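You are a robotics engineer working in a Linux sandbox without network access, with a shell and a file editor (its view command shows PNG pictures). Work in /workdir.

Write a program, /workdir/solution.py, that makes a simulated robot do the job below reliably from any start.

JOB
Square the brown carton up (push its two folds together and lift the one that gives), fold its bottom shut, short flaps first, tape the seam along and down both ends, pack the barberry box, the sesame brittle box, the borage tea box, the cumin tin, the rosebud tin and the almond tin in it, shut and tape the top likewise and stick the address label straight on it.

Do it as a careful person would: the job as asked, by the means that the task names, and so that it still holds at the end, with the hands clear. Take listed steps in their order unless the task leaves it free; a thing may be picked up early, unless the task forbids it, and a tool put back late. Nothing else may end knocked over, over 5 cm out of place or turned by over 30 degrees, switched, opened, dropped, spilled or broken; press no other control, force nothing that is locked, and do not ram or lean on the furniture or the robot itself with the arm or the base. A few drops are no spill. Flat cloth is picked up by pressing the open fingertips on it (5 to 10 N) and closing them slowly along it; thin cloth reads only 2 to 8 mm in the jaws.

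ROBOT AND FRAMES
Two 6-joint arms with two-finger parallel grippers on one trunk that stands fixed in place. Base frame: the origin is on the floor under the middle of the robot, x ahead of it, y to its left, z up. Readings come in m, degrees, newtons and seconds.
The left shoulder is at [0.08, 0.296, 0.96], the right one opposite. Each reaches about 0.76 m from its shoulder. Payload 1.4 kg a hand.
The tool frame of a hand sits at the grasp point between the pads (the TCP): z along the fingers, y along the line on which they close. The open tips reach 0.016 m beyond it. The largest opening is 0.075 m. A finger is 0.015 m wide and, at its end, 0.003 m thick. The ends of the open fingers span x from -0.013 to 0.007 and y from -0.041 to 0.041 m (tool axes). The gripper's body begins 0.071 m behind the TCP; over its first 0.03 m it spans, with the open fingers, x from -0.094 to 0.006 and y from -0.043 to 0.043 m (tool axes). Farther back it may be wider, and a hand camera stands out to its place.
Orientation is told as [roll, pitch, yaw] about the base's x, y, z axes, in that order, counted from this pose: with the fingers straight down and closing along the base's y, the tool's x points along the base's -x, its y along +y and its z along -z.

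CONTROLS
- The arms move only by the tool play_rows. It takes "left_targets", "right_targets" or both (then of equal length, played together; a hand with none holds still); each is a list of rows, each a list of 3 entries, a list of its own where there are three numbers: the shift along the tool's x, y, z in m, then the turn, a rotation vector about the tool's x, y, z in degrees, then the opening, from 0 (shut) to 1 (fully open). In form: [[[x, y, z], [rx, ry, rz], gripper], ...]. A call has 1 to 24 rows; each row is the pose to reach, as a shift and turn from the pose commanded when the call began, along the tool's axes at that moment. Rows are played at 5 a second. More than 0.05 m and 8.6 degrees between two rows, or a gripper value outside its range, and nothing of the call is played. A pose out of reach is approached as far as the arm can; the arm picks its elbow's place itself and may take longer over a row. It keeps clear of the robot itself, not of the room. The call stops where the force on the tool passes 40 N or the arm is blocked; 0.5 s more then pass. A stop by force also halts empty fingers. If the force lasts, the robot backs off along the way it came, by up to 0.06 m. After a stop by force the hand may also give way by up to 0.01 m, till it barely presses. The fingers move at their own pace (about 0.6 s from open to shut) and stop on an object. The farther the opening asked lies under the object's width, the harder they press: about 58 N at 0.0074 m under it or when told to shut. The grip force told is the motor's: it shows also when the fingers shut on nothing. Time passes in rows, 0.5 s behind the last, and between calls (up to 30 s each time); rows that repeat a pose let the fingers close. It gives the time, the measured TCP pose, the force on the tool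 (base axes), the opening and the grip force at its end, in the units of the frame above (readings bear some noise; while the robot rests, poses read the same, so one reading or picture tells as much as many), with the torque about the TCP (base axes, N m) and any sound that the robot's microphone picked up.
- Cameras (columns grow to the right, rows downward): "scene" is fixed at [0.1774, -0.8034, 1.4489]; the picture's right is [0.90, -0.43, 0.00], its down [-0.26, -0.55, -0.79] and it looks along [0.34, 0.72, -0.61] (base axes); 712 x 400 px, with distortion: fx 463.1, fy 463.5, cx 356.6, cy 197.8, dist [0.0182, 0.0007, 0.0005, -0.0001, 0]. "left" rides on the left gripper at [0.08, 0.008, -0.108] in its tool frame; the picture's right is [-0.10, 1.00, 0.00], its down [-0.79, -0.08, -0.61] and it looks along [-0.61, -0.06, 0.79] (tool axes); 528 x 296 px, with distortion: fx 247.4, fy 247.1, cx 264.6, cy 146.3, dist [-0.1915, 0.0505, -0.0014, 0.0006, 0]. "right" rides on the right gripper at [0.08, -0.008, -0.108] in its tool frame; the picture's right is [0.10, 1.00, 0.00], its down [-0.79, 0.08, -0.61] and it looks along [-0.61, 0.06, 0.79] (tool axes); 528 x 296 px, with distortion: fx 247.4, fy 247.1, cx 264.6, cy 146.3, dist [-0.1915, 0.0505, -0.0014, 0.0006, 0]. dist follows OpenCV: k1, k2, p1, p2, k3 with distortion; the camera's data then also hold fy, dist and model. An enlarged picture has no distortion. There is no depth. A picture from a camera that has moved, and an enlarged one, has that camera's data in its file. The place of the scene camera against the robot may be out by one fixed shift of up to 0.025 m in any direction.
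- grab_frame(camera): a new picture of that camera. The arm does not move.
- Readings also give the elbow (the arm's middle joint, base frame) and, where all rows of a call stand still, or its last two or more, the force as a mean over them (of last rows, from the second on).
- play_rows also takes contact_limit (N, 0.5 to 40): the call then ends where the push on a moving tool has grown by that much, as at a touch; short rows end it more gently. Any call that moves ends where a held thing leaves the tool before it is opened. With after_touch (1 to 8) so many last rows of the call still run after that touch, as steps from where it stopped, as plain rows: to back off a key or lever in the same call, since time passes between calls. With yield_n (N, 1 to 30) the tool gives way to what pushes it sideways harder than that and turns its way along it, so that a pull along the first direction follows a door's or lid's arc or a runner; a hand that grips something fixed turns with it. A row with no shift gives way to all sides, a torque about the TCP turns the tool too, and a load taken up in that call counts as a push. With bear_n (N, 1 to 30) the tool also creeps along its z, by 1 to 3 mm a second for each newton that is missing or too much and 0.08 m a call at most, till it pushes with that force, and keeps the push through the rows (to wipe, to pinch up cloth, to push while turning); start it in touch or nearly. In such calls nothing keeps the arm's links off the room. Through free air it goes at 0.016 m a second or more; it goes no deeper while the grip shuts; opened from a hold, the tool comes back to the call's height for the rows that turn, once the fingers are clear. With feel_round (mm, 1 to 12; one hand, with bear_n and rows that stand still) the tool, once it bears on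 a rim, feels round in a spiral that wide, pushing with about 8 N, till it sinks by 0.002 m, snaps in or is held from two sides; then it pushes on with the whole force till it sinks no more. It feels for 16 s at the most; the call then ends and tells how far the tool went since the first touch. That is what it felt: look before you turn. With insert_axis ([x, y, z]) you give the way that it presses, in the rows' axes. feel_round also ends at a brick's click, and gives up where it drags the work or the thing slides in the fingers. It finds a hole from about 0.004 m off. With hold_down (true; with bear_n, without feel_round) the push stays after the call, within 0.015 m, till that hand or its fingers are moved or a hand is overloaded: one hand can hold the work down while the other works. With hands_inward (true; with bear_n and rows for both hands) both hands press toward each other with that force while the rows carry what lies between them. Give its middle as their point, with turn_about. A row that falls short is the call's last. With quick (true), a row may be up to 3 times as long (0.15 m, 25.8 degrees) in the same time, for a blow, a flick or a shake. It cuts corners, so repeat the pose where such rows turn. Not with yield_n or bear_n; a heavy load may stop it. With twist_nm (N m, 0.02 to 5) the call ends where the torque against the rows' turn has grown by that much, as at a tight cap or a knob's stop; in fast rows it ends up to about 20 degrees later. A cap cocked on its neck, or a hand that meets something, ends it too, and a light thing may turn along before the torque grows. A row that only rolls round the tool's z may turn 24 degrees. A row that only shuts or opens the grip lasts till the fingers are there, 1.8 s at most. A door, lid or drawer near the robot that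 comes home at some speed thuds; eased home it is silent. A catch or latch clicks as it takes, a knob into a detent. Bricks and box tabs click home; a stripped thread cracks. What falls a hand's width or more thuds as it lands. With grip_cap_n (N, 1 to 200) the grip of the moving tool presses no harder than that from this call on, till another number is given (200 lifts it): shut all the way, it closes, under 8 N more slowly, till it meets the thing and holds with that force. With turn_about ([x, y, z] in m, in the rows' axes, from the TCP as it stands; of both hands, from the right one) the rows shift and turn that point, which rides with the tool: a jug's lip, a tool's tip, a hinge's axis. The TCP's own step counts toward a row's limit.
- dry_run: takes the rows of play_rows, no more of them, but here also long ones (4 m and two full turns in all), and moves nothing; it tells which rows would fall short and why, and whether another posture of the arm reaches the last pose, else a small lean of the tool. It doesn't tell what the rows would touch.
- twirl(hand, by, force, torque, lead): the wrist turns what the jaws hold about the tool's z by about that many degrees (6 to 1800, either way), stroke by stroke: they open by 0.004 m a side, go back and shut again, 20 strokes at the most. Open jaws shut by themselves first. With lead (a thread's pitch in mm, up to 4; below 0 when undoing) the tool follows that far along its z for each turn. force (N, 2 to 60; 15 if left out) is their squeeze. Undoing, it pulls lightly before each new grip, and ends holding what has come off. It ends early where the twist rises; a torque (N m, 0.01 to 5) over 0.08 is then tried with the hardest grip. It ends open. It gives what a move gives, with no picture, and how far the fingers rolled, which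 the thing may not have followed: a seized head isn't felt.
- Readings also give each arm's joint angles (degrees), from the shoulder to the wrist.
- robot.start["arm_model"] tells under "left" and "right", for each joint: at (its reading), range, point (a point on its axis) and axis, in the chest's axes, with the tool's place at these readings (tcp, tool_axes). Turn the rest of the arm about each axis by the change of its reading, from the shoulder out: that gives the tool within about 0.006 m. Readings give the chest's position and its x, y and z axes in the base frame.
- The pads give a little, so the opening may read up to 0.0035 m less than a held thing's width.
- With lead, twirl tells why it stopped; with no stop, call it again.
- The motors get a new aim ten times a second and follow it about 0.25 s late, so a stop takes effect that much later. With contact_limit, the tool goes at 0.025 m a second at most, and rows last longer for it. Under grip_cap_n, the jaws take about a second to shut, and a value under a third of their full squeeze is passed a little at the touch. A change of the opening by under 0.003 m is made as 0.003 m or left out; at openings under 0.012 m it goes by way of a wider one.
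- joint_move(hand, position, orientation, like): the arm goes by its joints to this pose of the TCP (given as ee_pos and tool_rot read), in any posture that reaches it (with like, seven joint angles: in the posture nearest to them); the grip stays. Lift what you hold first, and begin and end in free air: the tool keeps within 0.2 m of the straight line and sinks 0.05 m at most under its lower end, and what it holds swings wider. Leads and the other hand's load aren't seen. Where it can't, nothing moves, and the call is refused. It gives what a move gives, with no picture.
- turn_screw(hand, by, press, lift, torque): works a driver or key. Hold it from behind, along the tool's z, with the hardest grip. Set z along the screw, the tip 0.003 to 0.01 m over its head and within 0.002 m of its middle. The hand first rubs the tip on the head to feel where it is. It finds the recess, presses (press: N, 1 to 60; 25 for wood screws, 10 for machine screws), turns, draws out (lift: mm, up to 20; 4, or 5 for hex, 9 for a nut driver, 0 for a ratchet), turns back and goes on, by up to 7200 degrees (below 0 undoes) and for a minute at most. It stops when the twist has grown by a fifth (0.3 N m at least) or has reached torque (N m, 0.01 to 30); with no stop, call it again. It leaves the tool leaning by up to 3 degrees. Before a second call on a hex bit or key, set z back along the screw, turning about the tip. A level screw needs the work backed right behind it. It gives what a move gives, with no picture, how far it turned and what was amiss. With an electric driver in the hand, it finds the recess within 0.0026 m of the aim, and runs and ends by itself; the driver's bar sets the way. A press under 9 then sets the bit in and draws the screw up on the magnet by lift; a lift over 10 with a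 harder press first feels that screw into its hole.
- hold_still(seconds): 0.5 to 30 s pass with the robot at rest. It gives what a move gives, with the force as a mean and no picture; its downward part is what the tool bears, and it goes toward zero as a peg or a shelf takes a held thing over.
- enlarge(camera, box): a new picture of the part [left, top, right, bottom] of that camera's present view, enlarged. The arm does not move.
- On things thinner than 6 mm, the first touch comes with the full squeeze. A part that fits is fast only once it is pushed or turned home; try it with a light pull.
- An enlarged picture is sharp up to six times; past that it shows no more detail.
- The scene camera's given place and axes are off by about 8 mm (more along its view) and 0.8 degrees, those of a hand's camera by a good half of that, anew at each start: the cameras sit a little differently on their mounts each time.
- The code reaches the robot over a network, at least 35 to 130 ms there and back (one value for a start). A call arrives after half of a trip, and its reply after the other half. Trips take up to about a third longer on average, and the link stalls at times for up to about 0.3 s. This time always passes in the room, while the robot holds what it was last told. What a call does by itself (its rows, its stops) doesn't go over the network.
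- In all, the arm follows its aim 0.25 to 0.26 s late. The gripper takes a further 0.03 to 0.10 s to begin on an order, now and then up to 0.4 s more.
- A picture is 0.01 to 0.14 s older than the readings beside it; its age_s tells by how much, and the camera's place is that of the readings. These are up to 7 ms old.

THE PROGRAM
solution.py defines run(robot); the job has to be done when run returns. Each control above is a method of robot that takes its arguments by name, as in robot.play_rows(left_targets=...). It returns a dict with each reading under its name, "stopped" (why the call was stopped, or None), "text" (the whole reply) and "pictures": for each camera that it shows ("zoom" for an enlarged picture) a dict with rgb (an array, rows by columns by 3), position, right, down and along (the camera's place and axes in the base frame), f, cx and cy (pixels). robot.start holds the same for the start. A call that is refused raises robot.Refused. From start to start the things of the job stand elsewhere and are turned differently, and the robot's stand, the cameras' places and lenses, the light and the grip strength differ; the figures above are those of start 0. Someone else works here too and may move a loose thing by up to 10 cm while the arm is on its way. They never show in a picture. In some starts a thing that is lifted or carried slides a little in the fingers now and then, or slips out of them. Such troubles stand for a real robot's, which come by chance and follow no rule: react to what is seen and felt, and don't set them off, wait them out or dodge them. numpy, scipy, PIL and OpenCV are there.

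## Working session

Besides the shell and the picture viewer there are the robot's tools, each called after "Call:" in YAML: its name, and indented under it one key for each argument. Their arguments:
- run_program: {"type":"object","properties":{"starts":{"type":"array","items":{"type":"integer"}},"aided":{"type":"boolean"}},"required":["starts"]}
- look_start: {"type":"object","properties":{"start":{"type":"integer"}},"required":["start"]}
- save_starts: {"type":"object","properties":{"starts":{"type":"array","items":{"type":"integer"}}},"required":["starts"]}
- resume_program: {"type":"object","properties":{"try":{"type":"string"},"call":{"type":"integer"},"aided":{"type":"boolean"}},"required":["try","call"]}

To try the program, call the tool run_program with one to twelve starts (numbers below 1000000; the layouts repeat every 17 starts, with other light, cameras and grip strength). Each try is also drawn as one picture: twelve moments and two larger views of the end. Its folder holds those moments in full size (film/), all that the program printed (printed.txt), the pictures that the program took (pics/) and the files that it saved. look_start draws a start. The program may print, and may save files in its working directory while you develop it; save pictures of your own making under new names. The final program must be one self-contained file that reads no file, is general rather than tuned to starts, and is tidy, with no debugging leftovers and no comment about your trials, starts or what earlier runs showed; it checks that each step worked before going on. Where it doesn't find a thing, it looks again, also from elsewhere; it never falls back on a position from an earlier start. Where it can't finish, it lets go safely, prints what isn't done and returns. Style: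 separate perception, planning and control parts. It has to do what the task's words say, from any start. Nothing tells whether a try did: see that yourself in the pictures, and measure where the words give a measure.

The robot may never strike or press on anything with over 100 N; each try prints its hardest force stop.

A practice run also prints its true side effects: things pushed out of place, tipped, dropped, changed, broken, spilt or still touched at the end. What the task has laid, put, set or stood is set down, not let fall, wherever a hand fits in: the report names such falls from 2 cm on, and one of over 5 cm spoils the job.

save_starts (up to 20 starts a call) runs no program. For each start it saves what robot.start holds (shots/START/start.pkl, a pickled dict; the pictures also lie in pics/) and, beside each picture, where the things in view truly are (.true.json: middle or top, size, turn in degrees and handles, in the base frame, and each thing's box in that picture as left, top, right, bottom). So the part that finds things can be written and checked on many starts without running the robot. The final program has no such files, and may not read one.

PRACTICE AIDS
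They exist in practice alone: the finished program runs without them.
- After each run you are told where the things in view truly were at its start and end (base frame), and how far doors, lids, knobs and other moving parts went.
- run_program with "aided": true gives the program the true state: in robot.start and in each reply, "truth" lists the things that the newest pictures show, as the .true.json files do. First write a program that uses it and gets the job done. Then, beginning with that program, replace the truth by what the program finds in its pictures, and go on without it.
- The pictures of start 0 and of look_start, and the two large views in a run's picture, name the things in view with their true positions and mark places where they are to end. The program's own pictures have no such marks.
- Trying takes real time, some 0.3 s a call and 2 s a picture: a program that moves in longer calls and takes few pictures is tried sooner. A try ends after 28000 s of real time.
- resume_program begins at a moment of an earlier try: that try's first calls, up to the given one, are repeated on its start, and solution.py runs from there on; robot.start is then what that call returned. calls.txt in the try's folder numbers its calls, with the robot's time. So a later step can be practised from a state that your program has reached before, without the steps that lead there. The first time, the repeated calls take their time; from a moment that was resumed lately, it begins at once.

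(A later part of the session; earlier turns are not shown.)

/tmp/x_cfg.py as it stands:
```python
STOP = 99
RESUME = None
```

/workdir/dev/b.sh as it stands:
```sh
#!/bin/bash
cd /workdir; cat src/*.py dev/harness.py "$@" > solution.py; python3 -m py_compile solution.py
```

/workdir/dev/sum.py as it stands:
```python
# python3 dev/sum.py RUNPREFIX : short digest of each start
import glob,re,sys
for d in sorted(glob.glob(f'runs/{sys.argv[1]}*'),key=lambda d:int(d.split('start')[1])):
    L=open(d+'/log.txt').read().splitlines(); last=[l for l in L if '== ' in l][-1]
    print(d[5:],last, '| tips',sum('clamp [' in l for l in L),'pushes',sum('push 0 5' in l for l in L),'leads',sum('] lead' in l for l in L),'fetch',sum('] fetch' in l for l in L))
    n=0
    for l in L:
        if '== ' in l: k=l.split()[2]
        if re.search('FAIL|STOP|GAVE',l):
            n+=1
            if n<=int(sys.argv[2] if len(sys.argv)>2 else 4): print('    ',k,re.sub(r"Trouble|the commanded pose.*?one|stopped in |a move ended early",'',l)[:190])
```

Call:
run_program:
  starts: [2,4,6,8,9,10,11,12,13,14,15,16]
  aided: true

```text
start 2: the program ran to its end; ended at 1743 s after 943 calls; force stops 0; side effects: none; picture: runs/091_start2/film.png
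truly, at the start (base frame, m): brown carton middle [0.473, 0.071, 0.742], turned -88.0 degrees; barberry box middle [0.369, 0.34, 0.758], turned 169.0 degrees; brown carton inside top [0.428, 0.07, 0.818], turned -88.0 degrees; sesame brittle box middle [0.437, 0.236, 0.755], turned -179.0 degrees; borage tea box middle [0.654, 0.427, 0.76], turned -49.0 degrees; cumin tin middle [0.5, 0.365, 0.759], turned -20.0 degrees; rosebud tin middle [0.396, 0.436, 0.76], turned 31.0 degrees; almond tin middle [0.639, 0.215, 0.76], turned -8.0 degrees; address label middle [0.517, -0.475, 0.815], turned -52.0 degrees; brown carton back bottom flap middle [0.389, -0.082, 0.751], turned to 0.0 degrees (shut 90.0, open 0.0); brown carton front bottom flap middle [0.384, 0.068, 0.742], turned to 0.0 degrees (shut 90.0, open 0.0); brown carton left bottom flap middle [0.386, 0.104, 0.748], turned to 0.0 degrees (shut 90.0, open 0.0); brown carton back wall middle [0.478, -0.078, 0.751], turned to 178.0 degrees (shut 90.0, open 0.0); brown carton left wall middle [0.471, 0.107, 0.748], turned to 2.0 degrees (shut 90.0, open 0.0); red tape gun middle [0.456, -0.258, 0.769], turned 8.0 degrees; brown carton back top flap middle [0.567, -0.075, 0.751], turned to 0.0 degrees (shut 90.0, open 0.0)
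truly, at the end (base frame, m): brown carton middle [0.493, 0.0, 0.792], turned -153.0 degrees; address label middle [0.46, 0.082, 0.845], turned -65.0 degrees
truly, parts that move: brown carton back bottom flap turns from 90 (shut) to 0 (open) degrees: 0 at the start, -7.8 to 90.3 on the way, 90 at the end; brown carton front bottom flap turns from 90 (shut) to 0 (open) degrees: 0 at the start, -1.4 to 90.3 on the way, 90 at the end; brown carton left bottom flap turns from 90 (shut) to 0 (open) degrees: 0 at the start, -0.1 to 149.2 on the way, 89.7 at the end; brown carton back wall turns from 90 (shut) to 0 (open) degrees: 178 at the start, 67.9 to 178 on the way, 90.2 at the end; brown carton left wall turns from 90 (shut) to 0 (open) degrees: 2 at the start, 2 to 112.1 on the way, 89.8 at the end; brown carton back top flap turns from 90 (shut) to 0 (open) degrees: 0 at the start, -1.2 to 90.3 on the way, 90.3 at the end; brown carton left top flap turns from 90 (shut) to 0 (open) degrees: 0 at the start, -1.4 to 132.4 on the way, 89.9 at the end; brown carton front top flap turns from 90 (shut) to 0 (open) degrees: 0 at the start, -1.1 to 90.3 on the way, 90.2 at the end

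start 4: the program ran to its end; ended at 1182 s after 638 calls; force stops 0; side effects: none; picture: runs/091_start4/film.png
truly, at the start (base frame, m): brown carton middle [0.376, 0.088, 0.742], turned -84.0 degrees; barberry box middle [0.3, 0.323, 0.758], turned -156.0 degrees; brown carton inside top [0.331, 0.084, 0.818], turned -84.0 degrees; sesame brittle box middle [0.568, 0.303, 0.755], turned 111.0 degrees; borage tea box middle [0.444, 0.316, 0.76], turned -10.0 degrees; cumin tin middle [0.292, 0.475, 0.759], turned -97.0 degrees; rosebud tin middle [0.445, 0.412, 0.76], turned 98.0 degrees; almond tin middle [0.435, 0.549, 0.76], turned 152.0 degrees; address label middle [0.455, -0.415, 0.815], turned -97.0 degrees; brown carton back bottom flap middle [0.302, -0.07, 0.751], turned to 0.0 degrees (shut 90.0, open 0.0); brown carton front bottom flap middle [0.287, 0.079, 0.742], turned to 0.0 degrees (shut 90.0, open 0.0); brown carton left bottom flap middle [0.288, 0.115, 0.748], turned to 0.0 degrees (shut 90.0, open 0.0); brown carton back wall middle [0.39, -0.061, 0.751], turned to 178.0 degrees (shut 90.0, open 0.0); brown carton left wall middle [0.372, 0.123, 0.748], turned to 2.0 degrees (shut 90.0, open 0.0); brown carton back top flap middle [0.479, -0.053, 0.751], turned to 0.0 degrees (shut 90.0, open 0.0); brown carton front top flap middle [0.464, 0.097, 0.742], turned to 0.0 degrees (shut 90.0, open 0.0)
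truly, at the end (base frame, m): brown carton middle [0.35, -0.032, 0.866], turned -43.0 degrees; barberry box middle [0.3, 0.323, 0.758], turned -156.0 degrees; brown carton inside top [0.402, 0.024, 0.911], turned -43.0 degrees; sesame brittle box middle [0.265, 0.62, 0.755], turned 148.0 degrees; borage tea box middle [0.339, 0.546, 0.76], turned 132.0 degrees; cumin tin middle [0.292, 0.475, 0.759], turned -97.0 degrees; rosebud tin middle [0.445, 0.412, 0.76], turned 98.0 degrees; almond tin middle [0.435, 0.549, 0.76], turned 152.0 degrees; address label middle [0.455, -0.415, 0.815], turned -97.0 degrees; red tape gun middle [0.281, -0.371, 0.769], turned 67.0 degrees; brown carton left wall middle [0.323, 0.098, 0.866], turned to 87.4 degrees (shut 90.0, open 0.0)
truly, parts that move: brown carton back bottom flap turns from 90 (shut) to 0 (open) degrees: 0 at the start, -8.8 to 92 on the way, 54.1 at the end; brown carton front bottom flap turns from 90 (shut) to 0 (open) degrees: 0 at the start, -1.6 to 90.7 on the way, 53.5 at the end; brown carton left bottom flap turns from 90 (shut) to 0 (open) degrees: 0 at the start, -0.7 to 145.2 on the way, 89.2 at the end; brown carton back wall turns from 90 (shut) to 0 (open) degrees: 178 at the start, 71.5 to 178 on the way, 92.6 at the end; brown carton left wall turns from 90 (shut) to 0 (open) degrees: 2 at the start, 2 to 108.5 on the way, 87.4 at the end; brown carton back top flap turns from 90 (shut) to 0 (open) degrees: 0 at the start, 0 to 2.7 on the way, 2.5 at the end; brown carton front top flap turns from 90 (shut) to 0 (open) degrees: 0 at the start, -2.5 to 2.5 on the way, 0.4 at the end; brown carton left top flap turns from 90 (shut) to 0 (open) degrees: 0 at the start, -1.4 to 1.6 on the way,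 -1.3 at the end
Trying to shut and tape the bottom: the tape does not stick.
Trying to shut and tape the bottom: the tape does not stick.
Trying to shut and tape the bottom: the tape does not stick.
Trying to shut and tape the bottom: the tape does not stick.

start 6: the program ran to its end; ended at 1157 s after 655 calls; force stops 0; side effects: none; picture: runs/091_start6/film.png
truly, at the start (base frame, m): barberry box middle [0.369, 0.366, 0.758], turned 66.0 degrees; brown carton inside top [0.46, 0.075, 0.818], turned -90.0 degrees; sesame brittle box middle [0.515, 0.295, 0.755], turned -95.0 degrees; borage tea box middle [0.499, 0.433, 0.76], turned 177.0 degrees; cumin tin middle [0.647, 0.305, 0.759], turned -107.0 degrees; rosebud tin middle [0.677, 0.17, 0.76], turned -102.0 degrees; almond tin middle [0.714, 0.412, 0.76], turned 141.0 degrees; address label middle [0.56, -0.44, 0.815], turned -90.0 degrees; brown carton back bottom flap middle [0.416, -0.075, 0.751], turned to 0.0 degrees (shut 90.0, open 0.0); brown carton right bottom flap middle [0.42, -0.11, 0.744], turned to -0.0 degrees (shut 90.0, open 0.0); brown carton front bottom flap middle [0.416, 0.075, 0.742], turned to 0.0 degrees (shut 90.0, open 0.0); brown carton left bottom flap middle [0.42, 0.11, 0.748], turned to 0.0 degrees (shut 90.0, open 0.0); brown carton back wall middle [0.505, -0.075, 0.751], turned to 178.0 degrees (shut 90.0, open 0.0); brown carton right wall middle [0.505, -0.11, 0.744], turned to 2.0 degrees (shut 90.0, open 0.0); brown carton left wall middle [0.505, 0.11, 0.748], turned to 2.0 degrees (shut 90.0, open 0.0); brown carton back top flap middle [0.594, -0.075, 0.751], turned to 0.0 degrees (shut 90.0, open 0.0)
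truly, at the end (base frame, m): brown carton middle [0.362, -0.037, 0.866], turned -47.0 degrees; barberry box middle [0.369, 0.366, 0.758], turned 66.0 degrees; brown carton inside top [0.418, 0.016, 0.911], turned -47.0 degrees; sesame brittle box middle [0.366, 0.598, 0.755], turned -45.0 degrees; borage tea box middle [0.499, 0.433, 0.76], turned 177.0 degrees; cumin tin middle [0.647, 0.305, 0.759], turned -107.0 degrees; rosebud tin middle [0.396, 0.497, 0.76], turned 20.0 degrees; almond tin middle [0.714, 0.412, 0.76], turned 141.0 degrees; address label middle [0.56, -0.44, 0.815], turned -90.0 degrees
truly, parts that move: brown carton back bottom flap turns from 90 (shut) to 0 (open) degrees: 0 at the start, -9.3 to 91.4 on the way, 53.9 at the end; brown carton right bottom flap turns from 90 (shut) to 0 (open) degrees: -0 at the start, -0.4 to 2.6 on the way, 0.7 at the end; brown carton front bottom flap turns from 90 (shut) to 0 (open) degrees: 0 at the start, -2.1 to 90.6 on the way, 53.4 at the end; brown carton left bottom flap turns from 90 (shut) to 0 (open) degrees: 0 at the start, -0.3 to 145.2 on the way, 89.2 at the end; brown carton back wall turns from 90 (shut) to 0 (open) degrees: 178 at the start, 67.9 to 178 on the way, 92.6 at the end; brown carton right wall turns from 90 (shut) to 0 (open) degrees: 2 at the start, 2 to 112.1 on the way, 87.5 at the end; brown carton left wall turns from 90 (shut) to 0 (open) degrees: 2 at the start, 2 to 112.1 on the way, 87.4 at the end; brown carton back top flap turns from 90 (shut) to 0 (open) degrees: 0 at the start, 0 to 0.4 on the way, 0.4 at the end
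Trying to shut and tape the bottom: the tape does not stick.
Trying to shut and tape the bottom: the tape does not stick.
Trying to shut and tape the bottom: the tape does not stick.
Trying to shut and tape the bottom: the tape does not stick.

start 8: the program ran to its end; ended at 753 s after 399 calls; force stops 0; side effects: none; picture: runs/091_start8/film.png
truly, at the start (base frame, m): barberry box middle [0.636, 0.499, 0.758], turned 174.0 degrees; brown carton inside top [0.46, 0.125, 0.818], turned -90.0 degrees; sesame brittle box middle [0.562, 0.327, 0.755], turned 147.0 degrees; borage tea box middle [0.673, 0.249, 0.76], turned -111.0 degrees; cumin tin middle [0.375, 0.496, 0.759], turned -49.0 degrees; rosebud tin middle [0.394, 0.415, 0.76], turned -14.0 degrees; almond tin middle [0.702, 0.408, 0.76], turned -156.0 degrees; address label middle [0.56, -0.39, 0.815], turned -90.0 degrees; brown carton back bottom flap middle [0.416, -0.025, 0.751], turned to 0.0 degrees (shut 90.0, open 0.0); brown carton right bottom flap middle [0.42, -0.06, 0.744], turned to -0.0 degrees (shut 90.0, open 0.0); brown carton left bottom flap middle [0.42, 0.16, 0.748], turned to 0.0 degrees (shut 90.0, open 0.0); brown carton front bottom flap middle [0.416, 0.125, 0.742], turned to 0.0 degrees (shut 90.0, open 0.0); brown carton back wall middle [0.505, -0.025, 0.751], turned to 178.0 degrees (shut 90.0, open 0.0); brown carton right wall middle [0.505, -0.06, 0.744], turned to 2.0 degrees (shut 90.0, open 0.0); brown carton left wall middle [0.505, 0.16, 0.748], turned to 2.0 degrees (shut 90.0, open 0.0); brown carton back top flap middle [0.594, -0.025, 0.751], turned to 0.0 degrees (shut 90.0, open 0.0)
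truly, at the end (base frame, m): brown carton middle [0.504, 0.129, 0.742], turned -30.0 degrees; barberry box middle [0.636, 0.499, 0.758], turned 174.0 degrees; brown carton inside top [0.481, 0.09, 0.818], turned -30.0 degrees; sesame brittle box middle [0.512, 0.425, 0.755], turned 106.0 degrees; borage tea box middle [0.385, 0.625, 0.76], turned -45.0 degrees; cumin tin middle [0.375, 0.496, 0.759], turned -49.0 degrees; rosebud tin middle [0.394, 0.415, 0.76], turned -14.0 degrees; almond tin middle [0.702, 0.408, 0.76], turned -156.0 degrees; address label middle [0.56, -0.39, 0.815], turned -90.0 degrees; brown carton left top flap middle [0.444, 0.261, 0.819], turned to -14.7 degrees (shut 90.0, open 0.0); brown carton left wall middle [0.41, 0.184, 0.819], turned to 87.4 degrees (shut 90.0, open 0.0); red tape gun middle [0.399, -0.352, 0.769], turned -90.0 degrees
truly, parts that move: brown carton back bottom flap turns from 90 (shut) to 0 (open) degrees: 0 at the start, -31.3 to 4.1 on the way, -11.1 at the end; brown carton right bottom flap turns from 90 (shut) to 0 (open) degrees: -0 at the start, -1 to 54 on the way, 28.6 at the end; brown carton left bottom flap turns from 90 (shut) to 0 (open) degrees: 0 at the start, -0.4 to 147.9 on the way, 79.9 at the end; brown carton front bottom flap turns from 90 (shut) to 0 (open) degrees: 0 at the start, -0.6 to 0.6 on the way, 0.6 at the end; brown carton back wall turns from 90 (shut) to 0 (open) degrees: 178 at the start, 67.9 to 178 on the way, 92.6 at the end; brown carton right wall turns from 90 (shut) to 0 (open) degrees: 2 at the start, 2 to 112.1 on the way, 92 at the end; brown carton left wall turns from 90 (shut) to 0 (open) degrees: 2 at the start, 2 to 112.1 on the way, 87.4 at the end; brown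 carton back top flap turns from 90 (shut) to 0 (open) degrees: 0 at the start, 0 to 0.7 on the way, 0.7 at the end
Trying to make room: a move ended early (stopped in row 5 (left hand): the held thing left the tool; the commanded pose is now the measured one).
Trying to shut and tape the bottom: the right short flap is caught.
Trying to shut and tape the bottom: the carton is not as it should be.
Trying to shut and tape the bottom: the carton is not as it should be.
Trying to shut and tape the bottom: the carton is not as it should be.

start 9: the program ran to its end; ended at 1847 s after 1001 calls; force stops 0; side effects: none; picture: runs/091_start9/film.png
truly, at the start (base frame, m): brown carton middle [0.447, -0.001, 0.742], turned -76.0 degrees; barberry box middle [0.518, 0.204, 0.758], turned 36.0 degrees; brown carton inside top [0.404, -0.013, 0.818], turned -76.0 degrees; sesame brittle box middle [0.535, 0.331, 0.755], turned -161.0 degrees; borage tea box middle [0.623, 0.444, 0.76], turned -174.0 degrees; cumin tin middle [0.385, 0.299, 0.759], turned -78.0 degrees; rosebud tin middle [0.456, 0.499, 0.76], turned 125.0 degrees; almond tin middle [0.705, 0.146, 0.76], turned 176.0 degrees; address label middle [0.501, -0.52, 0.815], turned -61.0 degrees; brown carton left bottom flap middle [0.356, 0.011, 0.748], turned to 0.0 degrees (shut 90.0, open 0.0); brown carton front bottom flap middle [0.361, -0.024, 0.742], turned to 0.0 degrees (shut 90.0, open 0.0); brown carton back bottom flap middle [0.398, -0.169, 0.751], turned to 0.0 degrees (shut 90.0, open 0.0); brown carton left wall middle [0.438, 0.033, 0.748], turned to 2.0 degrees (shut 90.0, open 0.0); brown carton right bottom flap middle [0.411, -0.202, 0.744], turned to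 -0.0 degrees (shut 90.0, open 0.0); brown carton back wall middle [0.484, -0.147, 0.751], turned to 178.0 degrees (shut 90.0, open 0.0); brown carton right wall middle [0.493, -0.181, 0.744], turned to 2.0 degrees (shut 90.0, open 0.0)
truly, at the end (base frame, m): brown carton middle [0.484, -0.013, 0.792], turned -156.0 degrees; address label middle [0.449, 0.073, 0.845], turned -68.0 degrees
truly, parts that move: brown carton left bottom flap turns from 90 (shut) to 0 (open) degrees: 0 at the start, -0.4 to 146.1 on the way, 89.7 at the end; brown carton front bottom flap turns from 90 (shut) to 0 (open) degrees: 0 at the start, -2.2 to 90.3 on the way, 90 at the end; brown carton back bottom flap turns from 90 (shut) to 0 (open) degrees: 0 at the start, -8.6 to 90.3 on the way, 90 at the end; brown carton left wall turns from 90 (shut) to 0 (open) degrees: 2 at the start, 2 to 109.6 on the way, 89.6 at the end; brown carton right bottom flap turns from 90 (shut) to 0 (open) degrees: -0 at the start, -0.3 to 150 on the way, 89.7 at the end; brown carton back wall turns from 90 (shut) to 0 (open) degrees: 178 at the start, 70.4 to 178 on the way, 90.4 at the end; brown carton right wall turns from 90 (shut) to 0 (open) degrees: 2 at the start, 2 to 109.6 on the way, 89.6 at the end; brown carton left top flap turns from 90 (shut) to 0 (open) degrees: 0 at the start, -1.4 to 132.3 on the way, 90 at the end

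start 10: the program ran to its end; ended at 1884 s after 985 calls; force stops 0; side effects: pc carton right is still touched; picture: runs/091_start10/film.png
truly, at the start (base frame, m): brown carton middle [0.426, 0.104, 0.742], turned -123.0 degrees; barberry box middle [0.369, 0.377, 0.758], turned 9.0 degrees; brown carton inside top [0.389, 0.128, 0.818], turned -123.0 degrees; sesame brittle box middle [0.523, 0.414, 0.755], turned 91.0 degrees; borage tea box middle [0.475, 0.597, 0.76], turned -83.0 degrees; cumin tin middle [0.525, 0.301, 0.759], turned 38.0 degrees; rosebud tin middle [0.445, 0.486, 0.76], turned 18.0 degrees; almond tin middle [0.265, 0.408, 0.76], turned 158.0 degrees; address label middle [0.574, -0.398, 0.815], turned -104.0 degrees; brown carton back bottom flap middle [0.269, 0.027, 0.751], turned to 0.0 degrees (shut 90.0, open 0.0); brown carton right bottom flap middle [0.253, -0.004, 0.744], turned to -0.0 degrees (shut 90.0, open 0.0); brown carton back wall middle [0.344, -0.021, 0.751], turned to 178.0 degrees (shut 90.0, open 0.0); brown carton front bottom flap middle [0.352, 0.153, 0.742], turned to 0.0 degrees (shut 90.0, open 0.0); brown carton back top flap middle [0.418, -0.07, 0.751], turned to 0.0 degrees (shut 90.0, open 0.0); brown carton left bottom flap middle [0.374, 0.18, 0.748], turned to 0.0 degrees (shut 90.0, open 0.0); brown carton left wall middle [0.445, 0.133, 0.748], turned to 2.0 degrees (shut 90.0, open 0.0)
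truly, at the end (base frame, m): brown carton middle [0.341, -0.037, 0.792], turned -145.0 degrees; address label middle [0.574, -0.398, 0.815], turned -104.0 degrees; red tape gun middle [0.298, -0.462, 0.769], turned 53.0 degrees
truly, parts that move: brown carton back bottom flap turns from 90 (shut) to 0 (open) degrees: 0 at the start, -9.4 to 90.3 on the way, 89.9 at the end; brown carton right bottom flap turns from 90 (shut) to 0 (open) degrees: -0 at the start, -0 to 147.4 on the way, 89.7 at the end; brown carton back wall turns from 90 (shut) to 0 (open) degrees: 178 at the start, 70.2 to 178 on the way, 90.3 at the end; brown carton front bottom flap turns from 90 (shut) to 0 (open) degrees: 0 at the start, -0.6 to 90.3 on the way, 90 at the end; brown carton back top flap turns from 90 (shut) to 0 (open) degrees: 0 at the start, -0.7 to 90.3 on the way, 89.9 at the end; brown carton left bottom flap turns from 90 (shut) to 0 (open) degrees: 0 at the start, 0 to 149.6 on the way, 89.7 at the end; brown carton left wall turns from 90 (shut) to 0 (open) degrees: 2 at the start, 2 to 109.8 on the way, 89.7 at the end; brown carton left top flap turns from 90 (shut) to 0 (open) degrees: 0 at the start, -1.4 to 132.3 on the way, 89.7 at the end
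Trying to shut and tape the top: a move ended early (left hand out of reach, approached as far as the arm can: row 8 (row 8: the arm would meet the robot's body; short by 0.003 m and 3.0 degrees)).
Trying to set the carton for the label: a move ended early (stopped in row 18 (left hand): the arm was blocked; the commanded pose is now the measured one).
Trying to set the carton for the label: the carton is not as it should be.
Trying to set the carton for the label: the carton is not as it should be.
Trying to set the carton for the label: the carton is not as it should be.

start 11: the program ran to its end; ended at 1726 s after 927 calls; force stops 0; side effects: none; picture: runs/091_start11/film.png
truly, at the start (base frame, m): brown carton middle [0.456, 0.185, 0.742], turned -84.0 degrees; barberry box middle [0.309, 0.391, 0.758], turned -179.0 degrees; brown carton inside top [0.412, 0.18, 0.818], turned -84.0 degrees; sesame brittle box middle [0.475, 0.408, 0.755], turned -99.0 degrees; borage tea box middle [0.567, 0.38, 0.76], turned -93.0 degrees; cumin tin middle [0.302, 0.481, 0.759], turned -152.0 degrees; rosebud tin middle [0.447, 0.532, 0.76], turned -18.0 degrees; almond tin middle [0.326, 0.591, 0.76], turned -43.0 degrees; address label middle [0.395, -0.358, 0.815], turned -90.0 degrees; brown carton back bottom flap middle [0.384, 0.026, 0.751], turned to 0.0 degrees (shut 90.0, open 0.0); brown carton left bottom flap middle [0.368, 0.21, 0.748], turned to 0.0 degrees (shut 90.0, open 0.0); brown carton back wall middle [0.472, 0.036, 0.751], turned to 178.0 degrees (shut 90.0, open 0.0); brown carton front bottom flap middle [0.368, 0.175, 0.742], turned to 0.0 degrees (shut 90.0, open 0.0); brown carton left wall middle [0.452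, 0.22, 0.748], turned to 2.0 degrees (shut 90.0, open 0.0); red tape gun middle [0.445, -0.158, 0.769], turned -6.0 degrees; brown carton back top flap middle [0.561, 0.045, 0.751], turned to 0.0 degrees (shut 90.0, open 0.0)
truly, at the end (base frame, m): brown carton middle [0.487, -0.011, 0.792], turned -157.0 degrees; address label middle [0.449, 0.083, 0.845], turned -68.0 degrees
truly, parts that move: brown carton back bottom flap turns from 90 (shut) to 0 (open) degrees: 0 at the start, -9 to 90.3 on the way, 90 at the end; brown carton left bottom flap turns from 90 (shut) to 0 (open) degrees: 0 at the start, -0.3 to 145 on the way, 89.7 at the end; brown carton back wall turns from 90 (shut) to 0 (open) degrees: 178 at the start, 68.4 to 178 on the way, 90.3 at the end; brown carton front bottom flap turns from 90 (shut) to 0 (open) degrees: 0 at the start, -1.4 to 90.3 on the way, 90 at the end; brown carton left wall turns from 90 (shut) to 0 (open) degrees: 2 at the start, 2 to 111.6 on the way, 89.7 at the end; brown carton back top flap turns from 90 (shut) to 0 (open) degrees: 0 at the start, -1.1 to 90.3 on the way, 90.3 at the end; brown carton left top flap turns from 90 (shut) to 0 (open) degrees: 0 at the start, -1.4 to 132.3 on the way, 90 at the end; brown carton right bottom flap turns from 90 (shut) to 0 (open) degrees: -0 at the start, -1.3 to 148.2 on the way, 89.8 at the end

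start 12: the program ran to its end; ended at 693 s after 362 calls; force stops 0; side effects: none; picture: runs/091_start12/film.png
truly, at the start (base frame, m): brown carton middle [0.505, 0.125, 0.742], turned -90.0 degrees; barberry box middle [0.381, 0.286, 0.758], turned -171.0 degrees; brown carton inside top [0.46, 0.125, 0.818], turned -90.0 degrees; sesame brittle box middle [0.723, 0.37, 0.755], turned 120.0 degrees; borage tea box middle [0.692, 0.161, 0.76], turned -44.0 degrees; cumin tin middle [0.59, 0.45, 0.759], turned 136.0 degrees; rosebud tin middle [0.519, 0.317, 0.76], turned 61.0 degrees; almond tin middle [0.685, 0.52, 0.76], turned 73.0 degrees; address label middle [0.56, -0.39, 0.815], turned -90.0 degrees; brown carton back bottom flap middle [0.416, -0.025, 0.751], turned to 0.0 degrees (shut 90.0, open 0.0); brown carton front bottom flap middle [0.416, 0.125, 0.742], turned to 0.0 degrees (shut 90.0, open 0.0); brown carton back wall middle [0.505, -0.025, 0.751], turned to 178.0 degrees (shut 90.0, open 0.0); brown carton left bottom flap middle [0.42, 0.16, 0.748], turned to 0.0 degrees (shut 90.0, open 0.0); brown carton left wall middle [0.505, 0.16, 0.748], turned to 2.0 degrees (shut 90.0, open 0.0); brown carton back top flap middle [0.594, -0.025, 0.751], turned to 0.0 degrees (shut 90.0, open 0.0); red tape gun middle [0.518, -0.236, 0.769], turned 2.0 degrees
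truly, at the end (base frame, m): barberry box middle [0.334, 0.282, 0.758], turned 158.0 degrees; sesame brittle box middle [0.723, 0.37, 0.755], turned 120.0 degrees; borage tea box middle [0.418, 0.423, 0.76], turned -70.0 degrees; cumin tin middle [0.59, 0.45, 0.759], turned 136.0 degrees; rosebud tin middle [0.389, 0.549, 0.76], turned -170.0 degrees; almond tin middle [0.685, 0.52, 0.76], turned 73.0 degrees; address label middle [0.56, -0.39, 0.815], turned -90.0 degrees; brown carton left top flap middle [0.437, 0.254, 0.819], turned to -1.2 degrees (shut 90.0, open 0.0); brown carton left wall middle [0.392, 0.182, 0.819], turned to 87.4 degrees (shut 90.0, open 0.0)
truly, parts that move: brown carton back bottom flap turns from 90 (shut) to 0 (open) degrees: 0 at the start, -22.3 to 2.4 on the way, -6.3 at the end; brown carton front bottom flap turns from 90 (shut) to 0 (open) degrees: 0 at the start, -3.2 to 0.6 on the way, 0.6 at the end; brown carton back wall turns from 90 (shut) to 0 (open) degrees: 178 at the start, 67.1 to 178 on the way, 92.6 at the end; brown carton left bottom flap turns from 90 (shut) to 0 (open) degrees: 0 at the start, -0.8 to 146.2 on the way, 79.2 at the end; brown carton left wall turns from 90 (shut) to 0 (open) degrees: 2 at the start, 2 to 112.9 on the way, 87.4 at the end; brown carton back top flap turns from 90 (shut) to 0 (open) degrees: 0 at the start, -0.1 to 0.4 on the way, -0 at the end; brown carton left top flap turns from 90 (shut) to 0 (open) degrees: 0 at the start, -1.4 to 0.8 on the way, -1.2 at the end; brown carton front top flap turns from 90 (shut) to 0 (open) degrees: 0 at the start, 0 to 1.1 on the way, 1.1 at the end
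Trying to shut and tape the bottom: the carton is not as it should be.
Trying to shut and tape the bottom: the carton is not as it should be.
Trying to shut and tape the bottom: the carton is not as it should be.
Trying to shut and tape the bottom: the carton is not as it should be.

start 13: the program ran to its end; ended at 668 s after 343 calls; force stops 0; side effects: none; picture: runs/091_start13/film.png
truly, at the start (base frame, m): brown carton middle [0.398, 0.084, 0.742], turned -90.0 degrees; barberry box middle [0.627, 0.404, 0.758], turned -34.0 degrees; brown carton inside top [0.353, 0.084, 0.818], turned -90.0 degrees; sesame brittle box middle [0.387, 0.292, 0.755], turned 38.0 degrees; borage tea box middle [0.587, 0.266, 0.76], turned -62.0 degrees; cumin tin middle [0.424, 0.397, 0.759], turned -56.0 degrees; rosebud tin middle [0.282, 0.316, 0.76], turned 137.0 degrees; almond tin middle [0.305, 0.409, 0.76], turned -60.0 degrees; address label middle [0.558, -0.449, 0.815], turned -81.0 degrees; brown carton back bottom flap middle [0.308, -0.065, 0.751], turned to 0.0 degrees (shut 90.0, open 0.0); brown carton right bottom flap middle [0.311, -0.1, 0.744], turned to -0.0 degrees (shut 90.0, open 0.0); brown carton front bottom flap middle [0.309, 0.085, 0.742], turned to 0.0 degrees (shut 90.0, open 0.0); brown carton left bottom flap middle [0.313, 0.12, 0.748], turned to 0.0 degrees (shut 90.0, open 0.0); brown carton back wall middle [0.397, -0.066, 0.751], turned to 178.0 degrees (shut 90.0, open 0.0); brown carton right wall middle [0.396, -0.101, 0.744], turned to 2.0 degrees (shut 90.0, open 0.0); brown carton left wall middle [0.398, 0.119, 0.748], turned to 2.0 degrees (shut 90.0, open 0.0)
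truly, at the end (base frame, m): brown carton middle [0.49, 0.127, 0.742], turned -31.0 degrees; barberry box middle [0.627, 0.404, 0.758], turned -34.0 degrees; brown carton inside top [0.468, 0.088, 0.818], turned -31.0 degrees; sesame brittle box middle [0.329, 0.548, 0.755], turned 132.0 degrees; borage tea box middle [0.587, 0.266, 0.76], turned -62.0 degrees; cumin tin middle [0.424, 0.397, 0.759], turned -56.0 degrees; rosebud tin middle [0.282, 0.316, 0.76], turned 137.0 degrees; almond tin middle [0.305, 0.409, 0.76], turned -60.0 degrees; address label middle [0.558, -0.449, 0.815], turned -81.0 degrees; red tape gun middle [0.307, -0.548, 0.769], turned 36.0 degrees; brown carton left top flap middle [0.439, 0.256, 0.819], turned to -1.3 degrees (shut 90.0, open 0.0); brown carton left wall middle [0.397, 0.182, 0.819], turned to 87.4 degrees (shut 90.0, open 0.0)
truly, parts that move: brown carton back bottom flap turns from 90 (shut) to 0 (open) degrees: 0 at the start, -24.2 to 2 on the way, -7.5 at the end; brown carton right bottom flap turns from 90 (shut) to 0 (open) degrees: -0 at the start, -1.2 to 40.3 on the way, 18.8 at the end; brown carton front bottom flap turns from 90 (shut) to 0 (open) degrees: 0 at the start, -1.1 to 0.6 on the way, 0.6 at the end; brown carton left bottom flap turns from 90 (shut) to 0 (open) degrees: 0 at the start, -0.9 to 149.3 on the way, 80.7 at the end; brown carton back wall turns from 90 (shut) to 0 (open) degrees: 178 at the start, 69.3 to 178 on the way, 92.6 at the end; brown carton right wall turns from 90 (shut) to 0 (open) degrees: 2 at the start, 2 to 110.7 on the way, 87.4 at the end; brown carton left wall turns from 90 (shut) to 0 (open) degrees: 2 at the start, 2 to 110.7 on the way, 87.4 at the end;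 brown carton left top flap turns from 90 (shut) to 0 (open) degrees: 0 at the start, -1.4 to 1.8 on the way, -1.3 at the end
Trying to shut and tape the bottom: the carton is not as it should be.
Trying to shut and tape the bottom: the carton is not as it should be.
Trying to shut and tape the bottom: the carton is not as it should be.
Trying to shut and tape the bottom: the carton is not as it should be.

start 14: the program ran to its end; ended at 920 s after 523 calls; force stops 0; side effects: none; picture: runs/091_start14/film.png
truly, at the start (base frame, m): brown carton middle [0.405, -0.025, 0.742], turned -90.0 degrees; barberry box middle [0.292, 0.157, 0.758], turned 9.0 degrees; brown carton inside top [0.36, -0.025, 0.818], turned -90.0 degrees; sesame brittle box middle [0.461, 0.211, 0.755], turned 145.0 degrees; borage tea box middle [0.593, -0.113, 0.76], turned 27.0 degrees; cumin tin middle [0.298, 0.381, 0.759], turned -84.0 degrees; rosebud tin middle [0.259, 0.279, 0.76], turned 131.0 degrees; almond tin middle [0.62, 0.273, 0.76], turned -130.0 degrees; address label middle [0.46, -0.54, 0.815], turned -90.0 degrees; brown carton back bottom flap middle [0.316, -0.175, 0.751], turned to 0.0 degrees (shut 90.0, open 0.0); brown carton front bottom flap middle [0.316, -0.025, 0.742], turned to 0.0 degrees (shut 90.0, open 0.0); brown carton left bottom flap middle [0.32, 0.01, 0.748], turned to 0.0 degrees (shut 90.0, open 0.0); brown carton back wall middle [0.405, -0.175, 0.751], turned to 178.0 degrees (shut 90.0, open 0.0); brown carton left wall middle [0.405, 0.01, 0.748], turned to 2.0 degrees (shut 90.0, open 0.0); brown carton right bottom flap middle [0.32, -0.21, 0.744], turned to -0.0 degrees (shut 90.0, open 0.0); brown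 carton right wall middle [0.405, -0.21, 0.744], turned to 2.0 degrees (shut 90.0, open 0.0)
truly, at the end (base frame, m): brown carton middle [0.403, -0.054, 0.866], turned -26.0 degrees; barberry box middle [0.503, 0.454, 0.758], turned 108.0 degrees; brown carton inside top [0.437, 0.015, 0.911], turned -26.0 degrees; sesame brittle box middle [0.432, 0.33, 0.755], turned 94.0 degrees; borage tea box middle [0.385, 0.469, 0.76], turned -32.0 degrees; cumin tin middle [0.298, 0.381, 0.759], turned -84.0 degrees; almond tin middle [0.62, 0.273, 0.76], turned -130.0 degrees; address label middle [0.46, -0.54, 0.815], turned -90.0 degrees; red tape gun middle [0.308, -0.454, 0.769], turned 49.0 degrees
truly, parts that move: brown carton back bottom flap turns from 90 (shut) to 0 (open) degrees: 0 at the start, -10 to 91 on the way, 53.6 at the end; brown carton front bottom flap turns from 90 (shut) to 0 (open) degrees: 0 at the start, -1.3 to 90.5 on the way, 53.4 at the end; brown carton left bottom flap turns from 90 (shut) to 0 (open) degrees: 0 at the start, -0.2 to 148 on the way, 89.3 at the end; brown carton back wall turns from 90 (shut) to 0 (open) degrees: 178 at the start, 68.4 to 178 on the way, 92.6 at the end; brown carton left wall turns from 90 (shut) to 0 (open) degrees: 2 at the start, 2 to 111.6 on the way, 87.4 at the end; brown carton right bottom flap turns from 90 (shut) to 0 (open) degrees: -0 at the start, -0.2 to 5.8 on the way, 0.2 at the end; brown carton right wall turns from 90 (shut) to 0 (open) degrees: 2 at the start, 2 to 111.6 on the way, 87.4 at the end; brown carton left top flap turns from 90 (shut) to 0 (open) degrees: 0 at the start, -1.4 to 3 on the way, -1.3 at the end
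Trying to shut and tape the bottom: the tape does not stick.
Trying to shut and tape the bottom: a hand has met something on its way.
Trying to shut and tape the bottom: the tape does not stick.
Trying to shut and tape the bottom: a hand has met something on its way.

start 15: the program ran to its end; ended at 1734 s after 949 calls; force stops 0; side effects: none; picture: runs/091_start15/film.png
truly, at the start (base frame, m): brown carton middle [0.47, 0.058, 0.742], turned -90.0 degrees; barberry box middle [0.267, 0.325, 0.758], turned -83.0 degrees; brown carton inside top [0.425, 0.058, 0.818], turned -90.0 degrees; sesame brittle box middle [0.442, 0.457, 0.755], turned 81.0 degrees; borage tea box middle [0.618, 0.25, 0.76], turned 4.0 degrees; cumin tin middle [0.485, 0.266, 0.759], turned 5.0 degrees; rosebud tin middle [0.328, 0.53, 0.76], turned 65.0 degrees; almond tin middle [0.352, 0.276, 0.76], turned -155.0 degrees; address label middle [0.483, -0.478, 0.815], turned -63.0 degrees; brown carton back bottom flap middle [0.38, -0.092, 0.751], turned to 0.0 degrees (shut 90.0, open 0.0); brown carton right bottom flap middle [0.384, -0.127, 0.744], turned to -0.0 degrees (shut 90.0, open 0.0); brown carton front bottom flap middle [0.381, 0.058, 0.742], turned to 0.0 degrees (shut 90.0, open 0.0); brown carton left bottom flap middle [0.385, 0.093, 0.748], turned to 0.0 degrees (shut 90.0, open 0.0); brown carton back wall middle [0.469, -0.092, 0.751], turned to 178.0 degrees (shut 90.0, open 0.0); brown carton right wall middle [0.469, -0.128, 0.744], turned to 2.0 degrees (shut 90.0, open 0.0); brown carton left wall middle [0.47, 0.093, 0.748], turned to 2.0 degrees (shut 90.0, open 0.0)
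truly, at the end (base frame, m): brown carton middle [0.493, -0.009, 0.792], turned -156.0 degrees; address label middle [0.459, 0.075, 0.846], turned -64.0 degrees
truly, parts that move: brown carton back bottom flap turns from 90 (shut) to 0 (open) degrees: 0 at the start, -8.9 to 90.3 on the way, 90 at the end; brown carton right bottom flap turns from 90 (shut) to 0 (open) degrees: -0 at the start, -1.1 to 143.2 on the way, 89.7 at the end; brown carton front bottom flap turns from 90 (shut) to 0 (open) degrees: 0 at the start, -1.6 to 90.3 on the way, 90 at the end; brown carton left bottom flap turns from 90 (shut) to 0 (open) degrees: 0 at the start, -0.5 to 147.7 on the way, 89.7 at the end; brown carton back wall turns from 90 (shut) to 0 (open) degrees: 178 at the start, 68 to 178 on the way, 90.2 at the end; brown carton right wall turns from 90 (shut) to 0 (open) degrees: 2 at the start, 2 to 112 on the way, 89.8 at the end; brown carton left wall turns from 90 (shut) to 0 (open) degrees: 2 at the start, 2 to 112 on the way, 89.8 at the end; brown carton left top flap turns from 90 (shut) to 0 (open) degrees: 0 at the start, -1.4 to 132.3 on the way, 90 at the end
Trying to lay the tape gun ready: a move ended early (stopped in row 5 (right hand): the held thing left the tool; the commanded pose is now the measured one).

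start 16: the program ran to its end; ended at 2011 s after 1087 calls; force stops 0; side effects: none; picture: runs/091_start16/film.png
truly, at the start (base frame, m): brown carton middle [0.48, -0.032, 0.742], turned -74.0 degrees; barberry box middle [0.711, 0.262, 0.758], turned -138.0 degrees; brown carton inside top [0.437, -0.045, 0.818], turned -74.0 degrees; sesame brittle box middle [0.488, 0.17, 0.755], turned 72.0 degrees; borage tea box middle [0.681, 0.102, 0.76], turned 79.0 degrees; cumin tin middle [0.512, 0.373, 0.759], turned -65.0 degrees; rosebud tin middle [0.588, 0.142, 0.76], turned -101.0 degrees; almond tin middle [0.476, 0.287, 0.76], turned -58.0 degrees; address label middle [0.453, -0.553, 0.815], turned -85.0 degrees; brown carton left bottom flap middle [0.388, -0.022, 0.748], turned to 0.0 degrees (shut 90.0, open 0.0); brown carton front bottom flap middle [0.394, -0.057, 0.742], turned to 0.0 degrees (shut 90.0, open 0.0); brown carton back bottom flap middle [0.435, -0.201, 0.751], turned to 0.0 degrees (shut 90.0, open 0.0); brown carton left wall middle [0.47, 0.001, 0.748], turned to 2.0 degrees (shut 90.0, open 0.0); brown carton back wall middle [0.521, -0.177, 0.751], turned to 178.0 degrees (shut 90.0, open 0.0); brown carton left top flap middle [0.552, 0.025, 0.748], turned to 0.0 degrees (shut 90.0, open 0.0); brown carton front top flap middle [0.565, -0.008, 0.742], turned to 0.0 degrees (shut 90.0, open 0.0)
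truly, at the end (base frame, m): brown carton middle [0.492, -0.011, 0.792], turned -157.0 degrees; address label middle [0.45, 0.083, 0.845], turned -67.0 degrees
truly, parts that move: brown carton left bottom flap turns from 90 (shut) to 0 (open) degrees: 0 at the start, 0 to 146.8 on the way, 89.7 at the end; brown carton front bottom flap turns from 90 (shut) to 0 (open) degrees: 0 at the start, -1.2 to 90.3 on the way, 90 at the end; brown carton back bottom flap turns from 90 (shut) to 0 (open) degrees: 0 at the start, -9.2 to 90.3 on the way, 90 at the end; brown carton left wall turns from 90 (shut) to 0 (open) degrees: 2 at the start, 2 to 111.4 on the way, 89.7 at the end; brown carton back wall turns from 90 (shut) to 0 (open) degrees: 178 at the start, 68.6 to 178 on the way, 90.3 at the end; brown carton left top flap turns from 90 (shut) to 0 (open) degrees: 0 at the start, -1.4 to 132.2 on the way, 90 at the end; brown carton front top flap turns from 90 (shut) to 0 (open) degrees: 0 at the start, -1.5 to 90.3 on the way, 90.2 at the end; brown carton back top flap turns from 90 (shut) to 0 (open) degrees: 0 at the start, -0.7 to 90.3 on the way, 90.3 at the end
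Trying to make room: the borage tea box does not stay in place.
Trying to make room: the left hand cannot reach where it is needed.
```

```bash
cd /workdir; python3 dev/sum.py 091
```

```text
091_start2 [940] == 16 take the hands clear t=1734 | tips 3 pushes 1 leads 3 fetch 3
091_start4 [219] == 4 shut and tape the bottom t=443 | tips 0 pushes 1 leads 0 fetch 2
     4 [356] FAIL ('the tape does not stick') close:2574>tape:2550
     4 [442] FAIL ('the tape does not stick') close:2574>tape:2550
     4 [528] FAIL ('the tape does not stick') close:2574>tape:2550
     4 [619] FAIL ('the tape does not stick') close:2574>tape:2550
091_start6 [217] == 4 shut and tape the bottom t=419 | tips 0 pushes 1 leads 1 fetch 2
     4 [385] FAIL ('the tape does not stick') close:2574>tape:2550
     4 [467] FAIL ('the tape does not stick') close:2574>tape:2550
     4 [552] FAIL ('the tape does not stick') close:2574>tape:2550
     4 [636] FAIL ('the tape does not stick') close:2574>tape:2550
091_start8 [251] == 4 shut and tape the bottom t=476 | tips 0 pushes 1 leads 1 fetch 2
     2 [106] STOP row 5 (left hand): the held thing left the tool; 
     2 [109] FAIL (' (row 5 (left hand): the held thing left the tool; )') clear:1958>fetch:2027>pick:1892>move:1510>play:2900>play:1465
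     4 [313] FAIL ('the right short flap is caught') close:2573>shut:2351>fold_short:2334
     4 [364] FAIL ('the carton is not as it should be') close:2573>shut:2357>pinch_long:2393>glance:2255>carton_standing:1842>fit_carton:2859>fit_carton:1812
091_start9 [998] == 16 take the hands clear t=1839 | tips 3 pushes 1 leads 4 fetch 4
091_start10 [861] == 13 set the carton for the label t=1595 | tips 5 pushes 1 leads 2 fetch 1
     12 [706] STOP left hand out of reach, approached as far as the arm can: row 8 (row 8: the arm would meet the robot's body; short by 0.003 m and 3.0 degrees)
     12 [708] FAIL (" (left hand out of reach, approached as far as the arm can: row 8 (row 8: the arm would meet the robot's body; short by 0.003 m and 3.0 degrees))") close:2573>shut:2358>crease_l
     13 [868] STOP row 18 (left hand): the arm was blocked; 
     13 [870] FAIL (' (row 18 (left hand): the arm was blocked; )') push_aside:2633>clamp:2589>move:1510>play:2900>play:1465
091_start11 [924] == 16 take the hands clear t=1718 | tips 3 pushes 1 leads 4 fetch 1
091_start12 [222] == 4 shut and tape the bottom t=421 | tips 0 pushes 1 leads 1 fetch 2
     4 [314] FAIL ('the carton is not as it should be') close:2573>shut:2357>pinch_long:2393>glance:2255>carton_standing:1842>fit_carton:2859>fit_carton:1812
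     4 [330] FAIL ('the carton is not as it should be') close:2573>shut:2340>look_at_flaps:2375
     4 [343] FAIL ('the carton is not as it should be') close:2573>shut:2340>look_at_flaps:2375
     4 [356] FAIL ('the carton is not as it should be') close:2573>shut:2340>look_at_flaps:2375
091_start13 [199] == 4 shut and tape the bottom t=400 | tips 0 pushes 1 leads 1 fetch 1
     4 [295] FAIL ('the carton is not as it should be') close:2573>shut:2357>pinch_long:2393>glance:2255>carton_standing:1842>fit_carton:2859>fit_carton:1812
     4 [311] FAIL ('the carton is not as it should be') close:2573>shut:2340>look_at_flaps:2375
     4 [324] FAIL ('the carton is not as it should be') close:2573>shut:2340>look_at_flaps:2375
     4 [337] FAIL ('the carton is not as it should be') close:2573>shut:2340>look_at_flaps:2375
091_start14 [235] == 4 shut and tape the bottom t=448 | tips 0 pushes 1 leads 0 fetch 3
     4 [380] FAIL ('the tape does not stick') close:2574>tape:2550
     4 [408] FAIL ('a hand has met something on its way') close:2573>shut:2362>span_longs:2426>arrive:1566
     4 [487] FAIL ('the tape does not stick') close:2574>tape:2550
     4 [515] FAIL ('a hand has met something on its way') close:2573>shut:2362>span_longs:2426>arrive:1566
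091_start15 [946] == 16 take the hands clear t=1726 | tips 3 pushes 1 leads 4 fetch 2
     1 [87] STOP row 5 (right hand): the held thing left the tool; 
     1 [90] FAIL (' (row 5 (right hand): the held thing left the tool; )') lay_crosswise:2488>carry:2491>take:2468>pick:1892>move:1510>play:2900>play:1465
091_start16 [1084] == 16 take the hands clear t=2002 | tips 3 pushes 1 leads 3 fetch 6
     2 [132] FAIL ('the borage tea box does not stay in place') clear:1958>fetch:2027>pick:1887
     2 [149] FAIL ('the left hand cannot reach where it is needed') clear:1958>fetch:2027>pick:1892>move:1501>order:1493
```

```bash
cd /workdir && ls && wc -l src/*.py && ls runs | tail -15 && cat dev/go.sh && cat dev/l.sh
```

```text
__pycache__
dev
moves.txt
pics
runs
shots
solution.py
src
start0
view
   253 src/a_geom.py
   222 src/b_things.py
   446 src/c_see.py
   177 src/d_plan.py
   267 src/e_moves.py
   239 src/f_control.py
   239 src/g_eyes.py
   398 src/h_work.py
   469 src/i_work.py
    66 src/j_job.py
  2776 total
088_start8
089_start0
090_start0
091_start10
091_start11
091_start12
091_start13
091_start14
091_start15
091_start16
091_start2
091_start4
091_start6
091_start8
091_start9
#!/bin/bash
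# dev/go.sh STOP [RUN K] [extra.py] : build; with RUN K resume before step K
cd /workdir; python3 - "$@" > /tmp/x_cfg.py <<'P'
import sys,base64,zlib,glob
a=sys.argv[1:]; print('STOP =',a[0])
if len(a)>2:
    d=glob.glob(f'runs/{a[1]}')[0]; b=open(f'{d}/ck{a[2]}.pkl','rb').read()
    print('RESUME =',repr(base64.b64encode(zlib.compress(b)).decode()))
    exec(open('dev/lib.py').read()); print('try',d[5:],'call',undump(b)[3],file=sys.stderr)
else: print('RESUME = None')
P
dev/b.sh dev/x_run.py /tmp/x_cfg.py $4
#!/bin/bash
cd /workdir; d=${1:-$(ls runs | tail -1)}; for f in runs/$d*/log.txt; do [ -n "$1" ] && echo "--- $f"; grep -Ev "${V:-^$}" $f | tail -${N:-80} | cut -c1-${C:-180}; done
```

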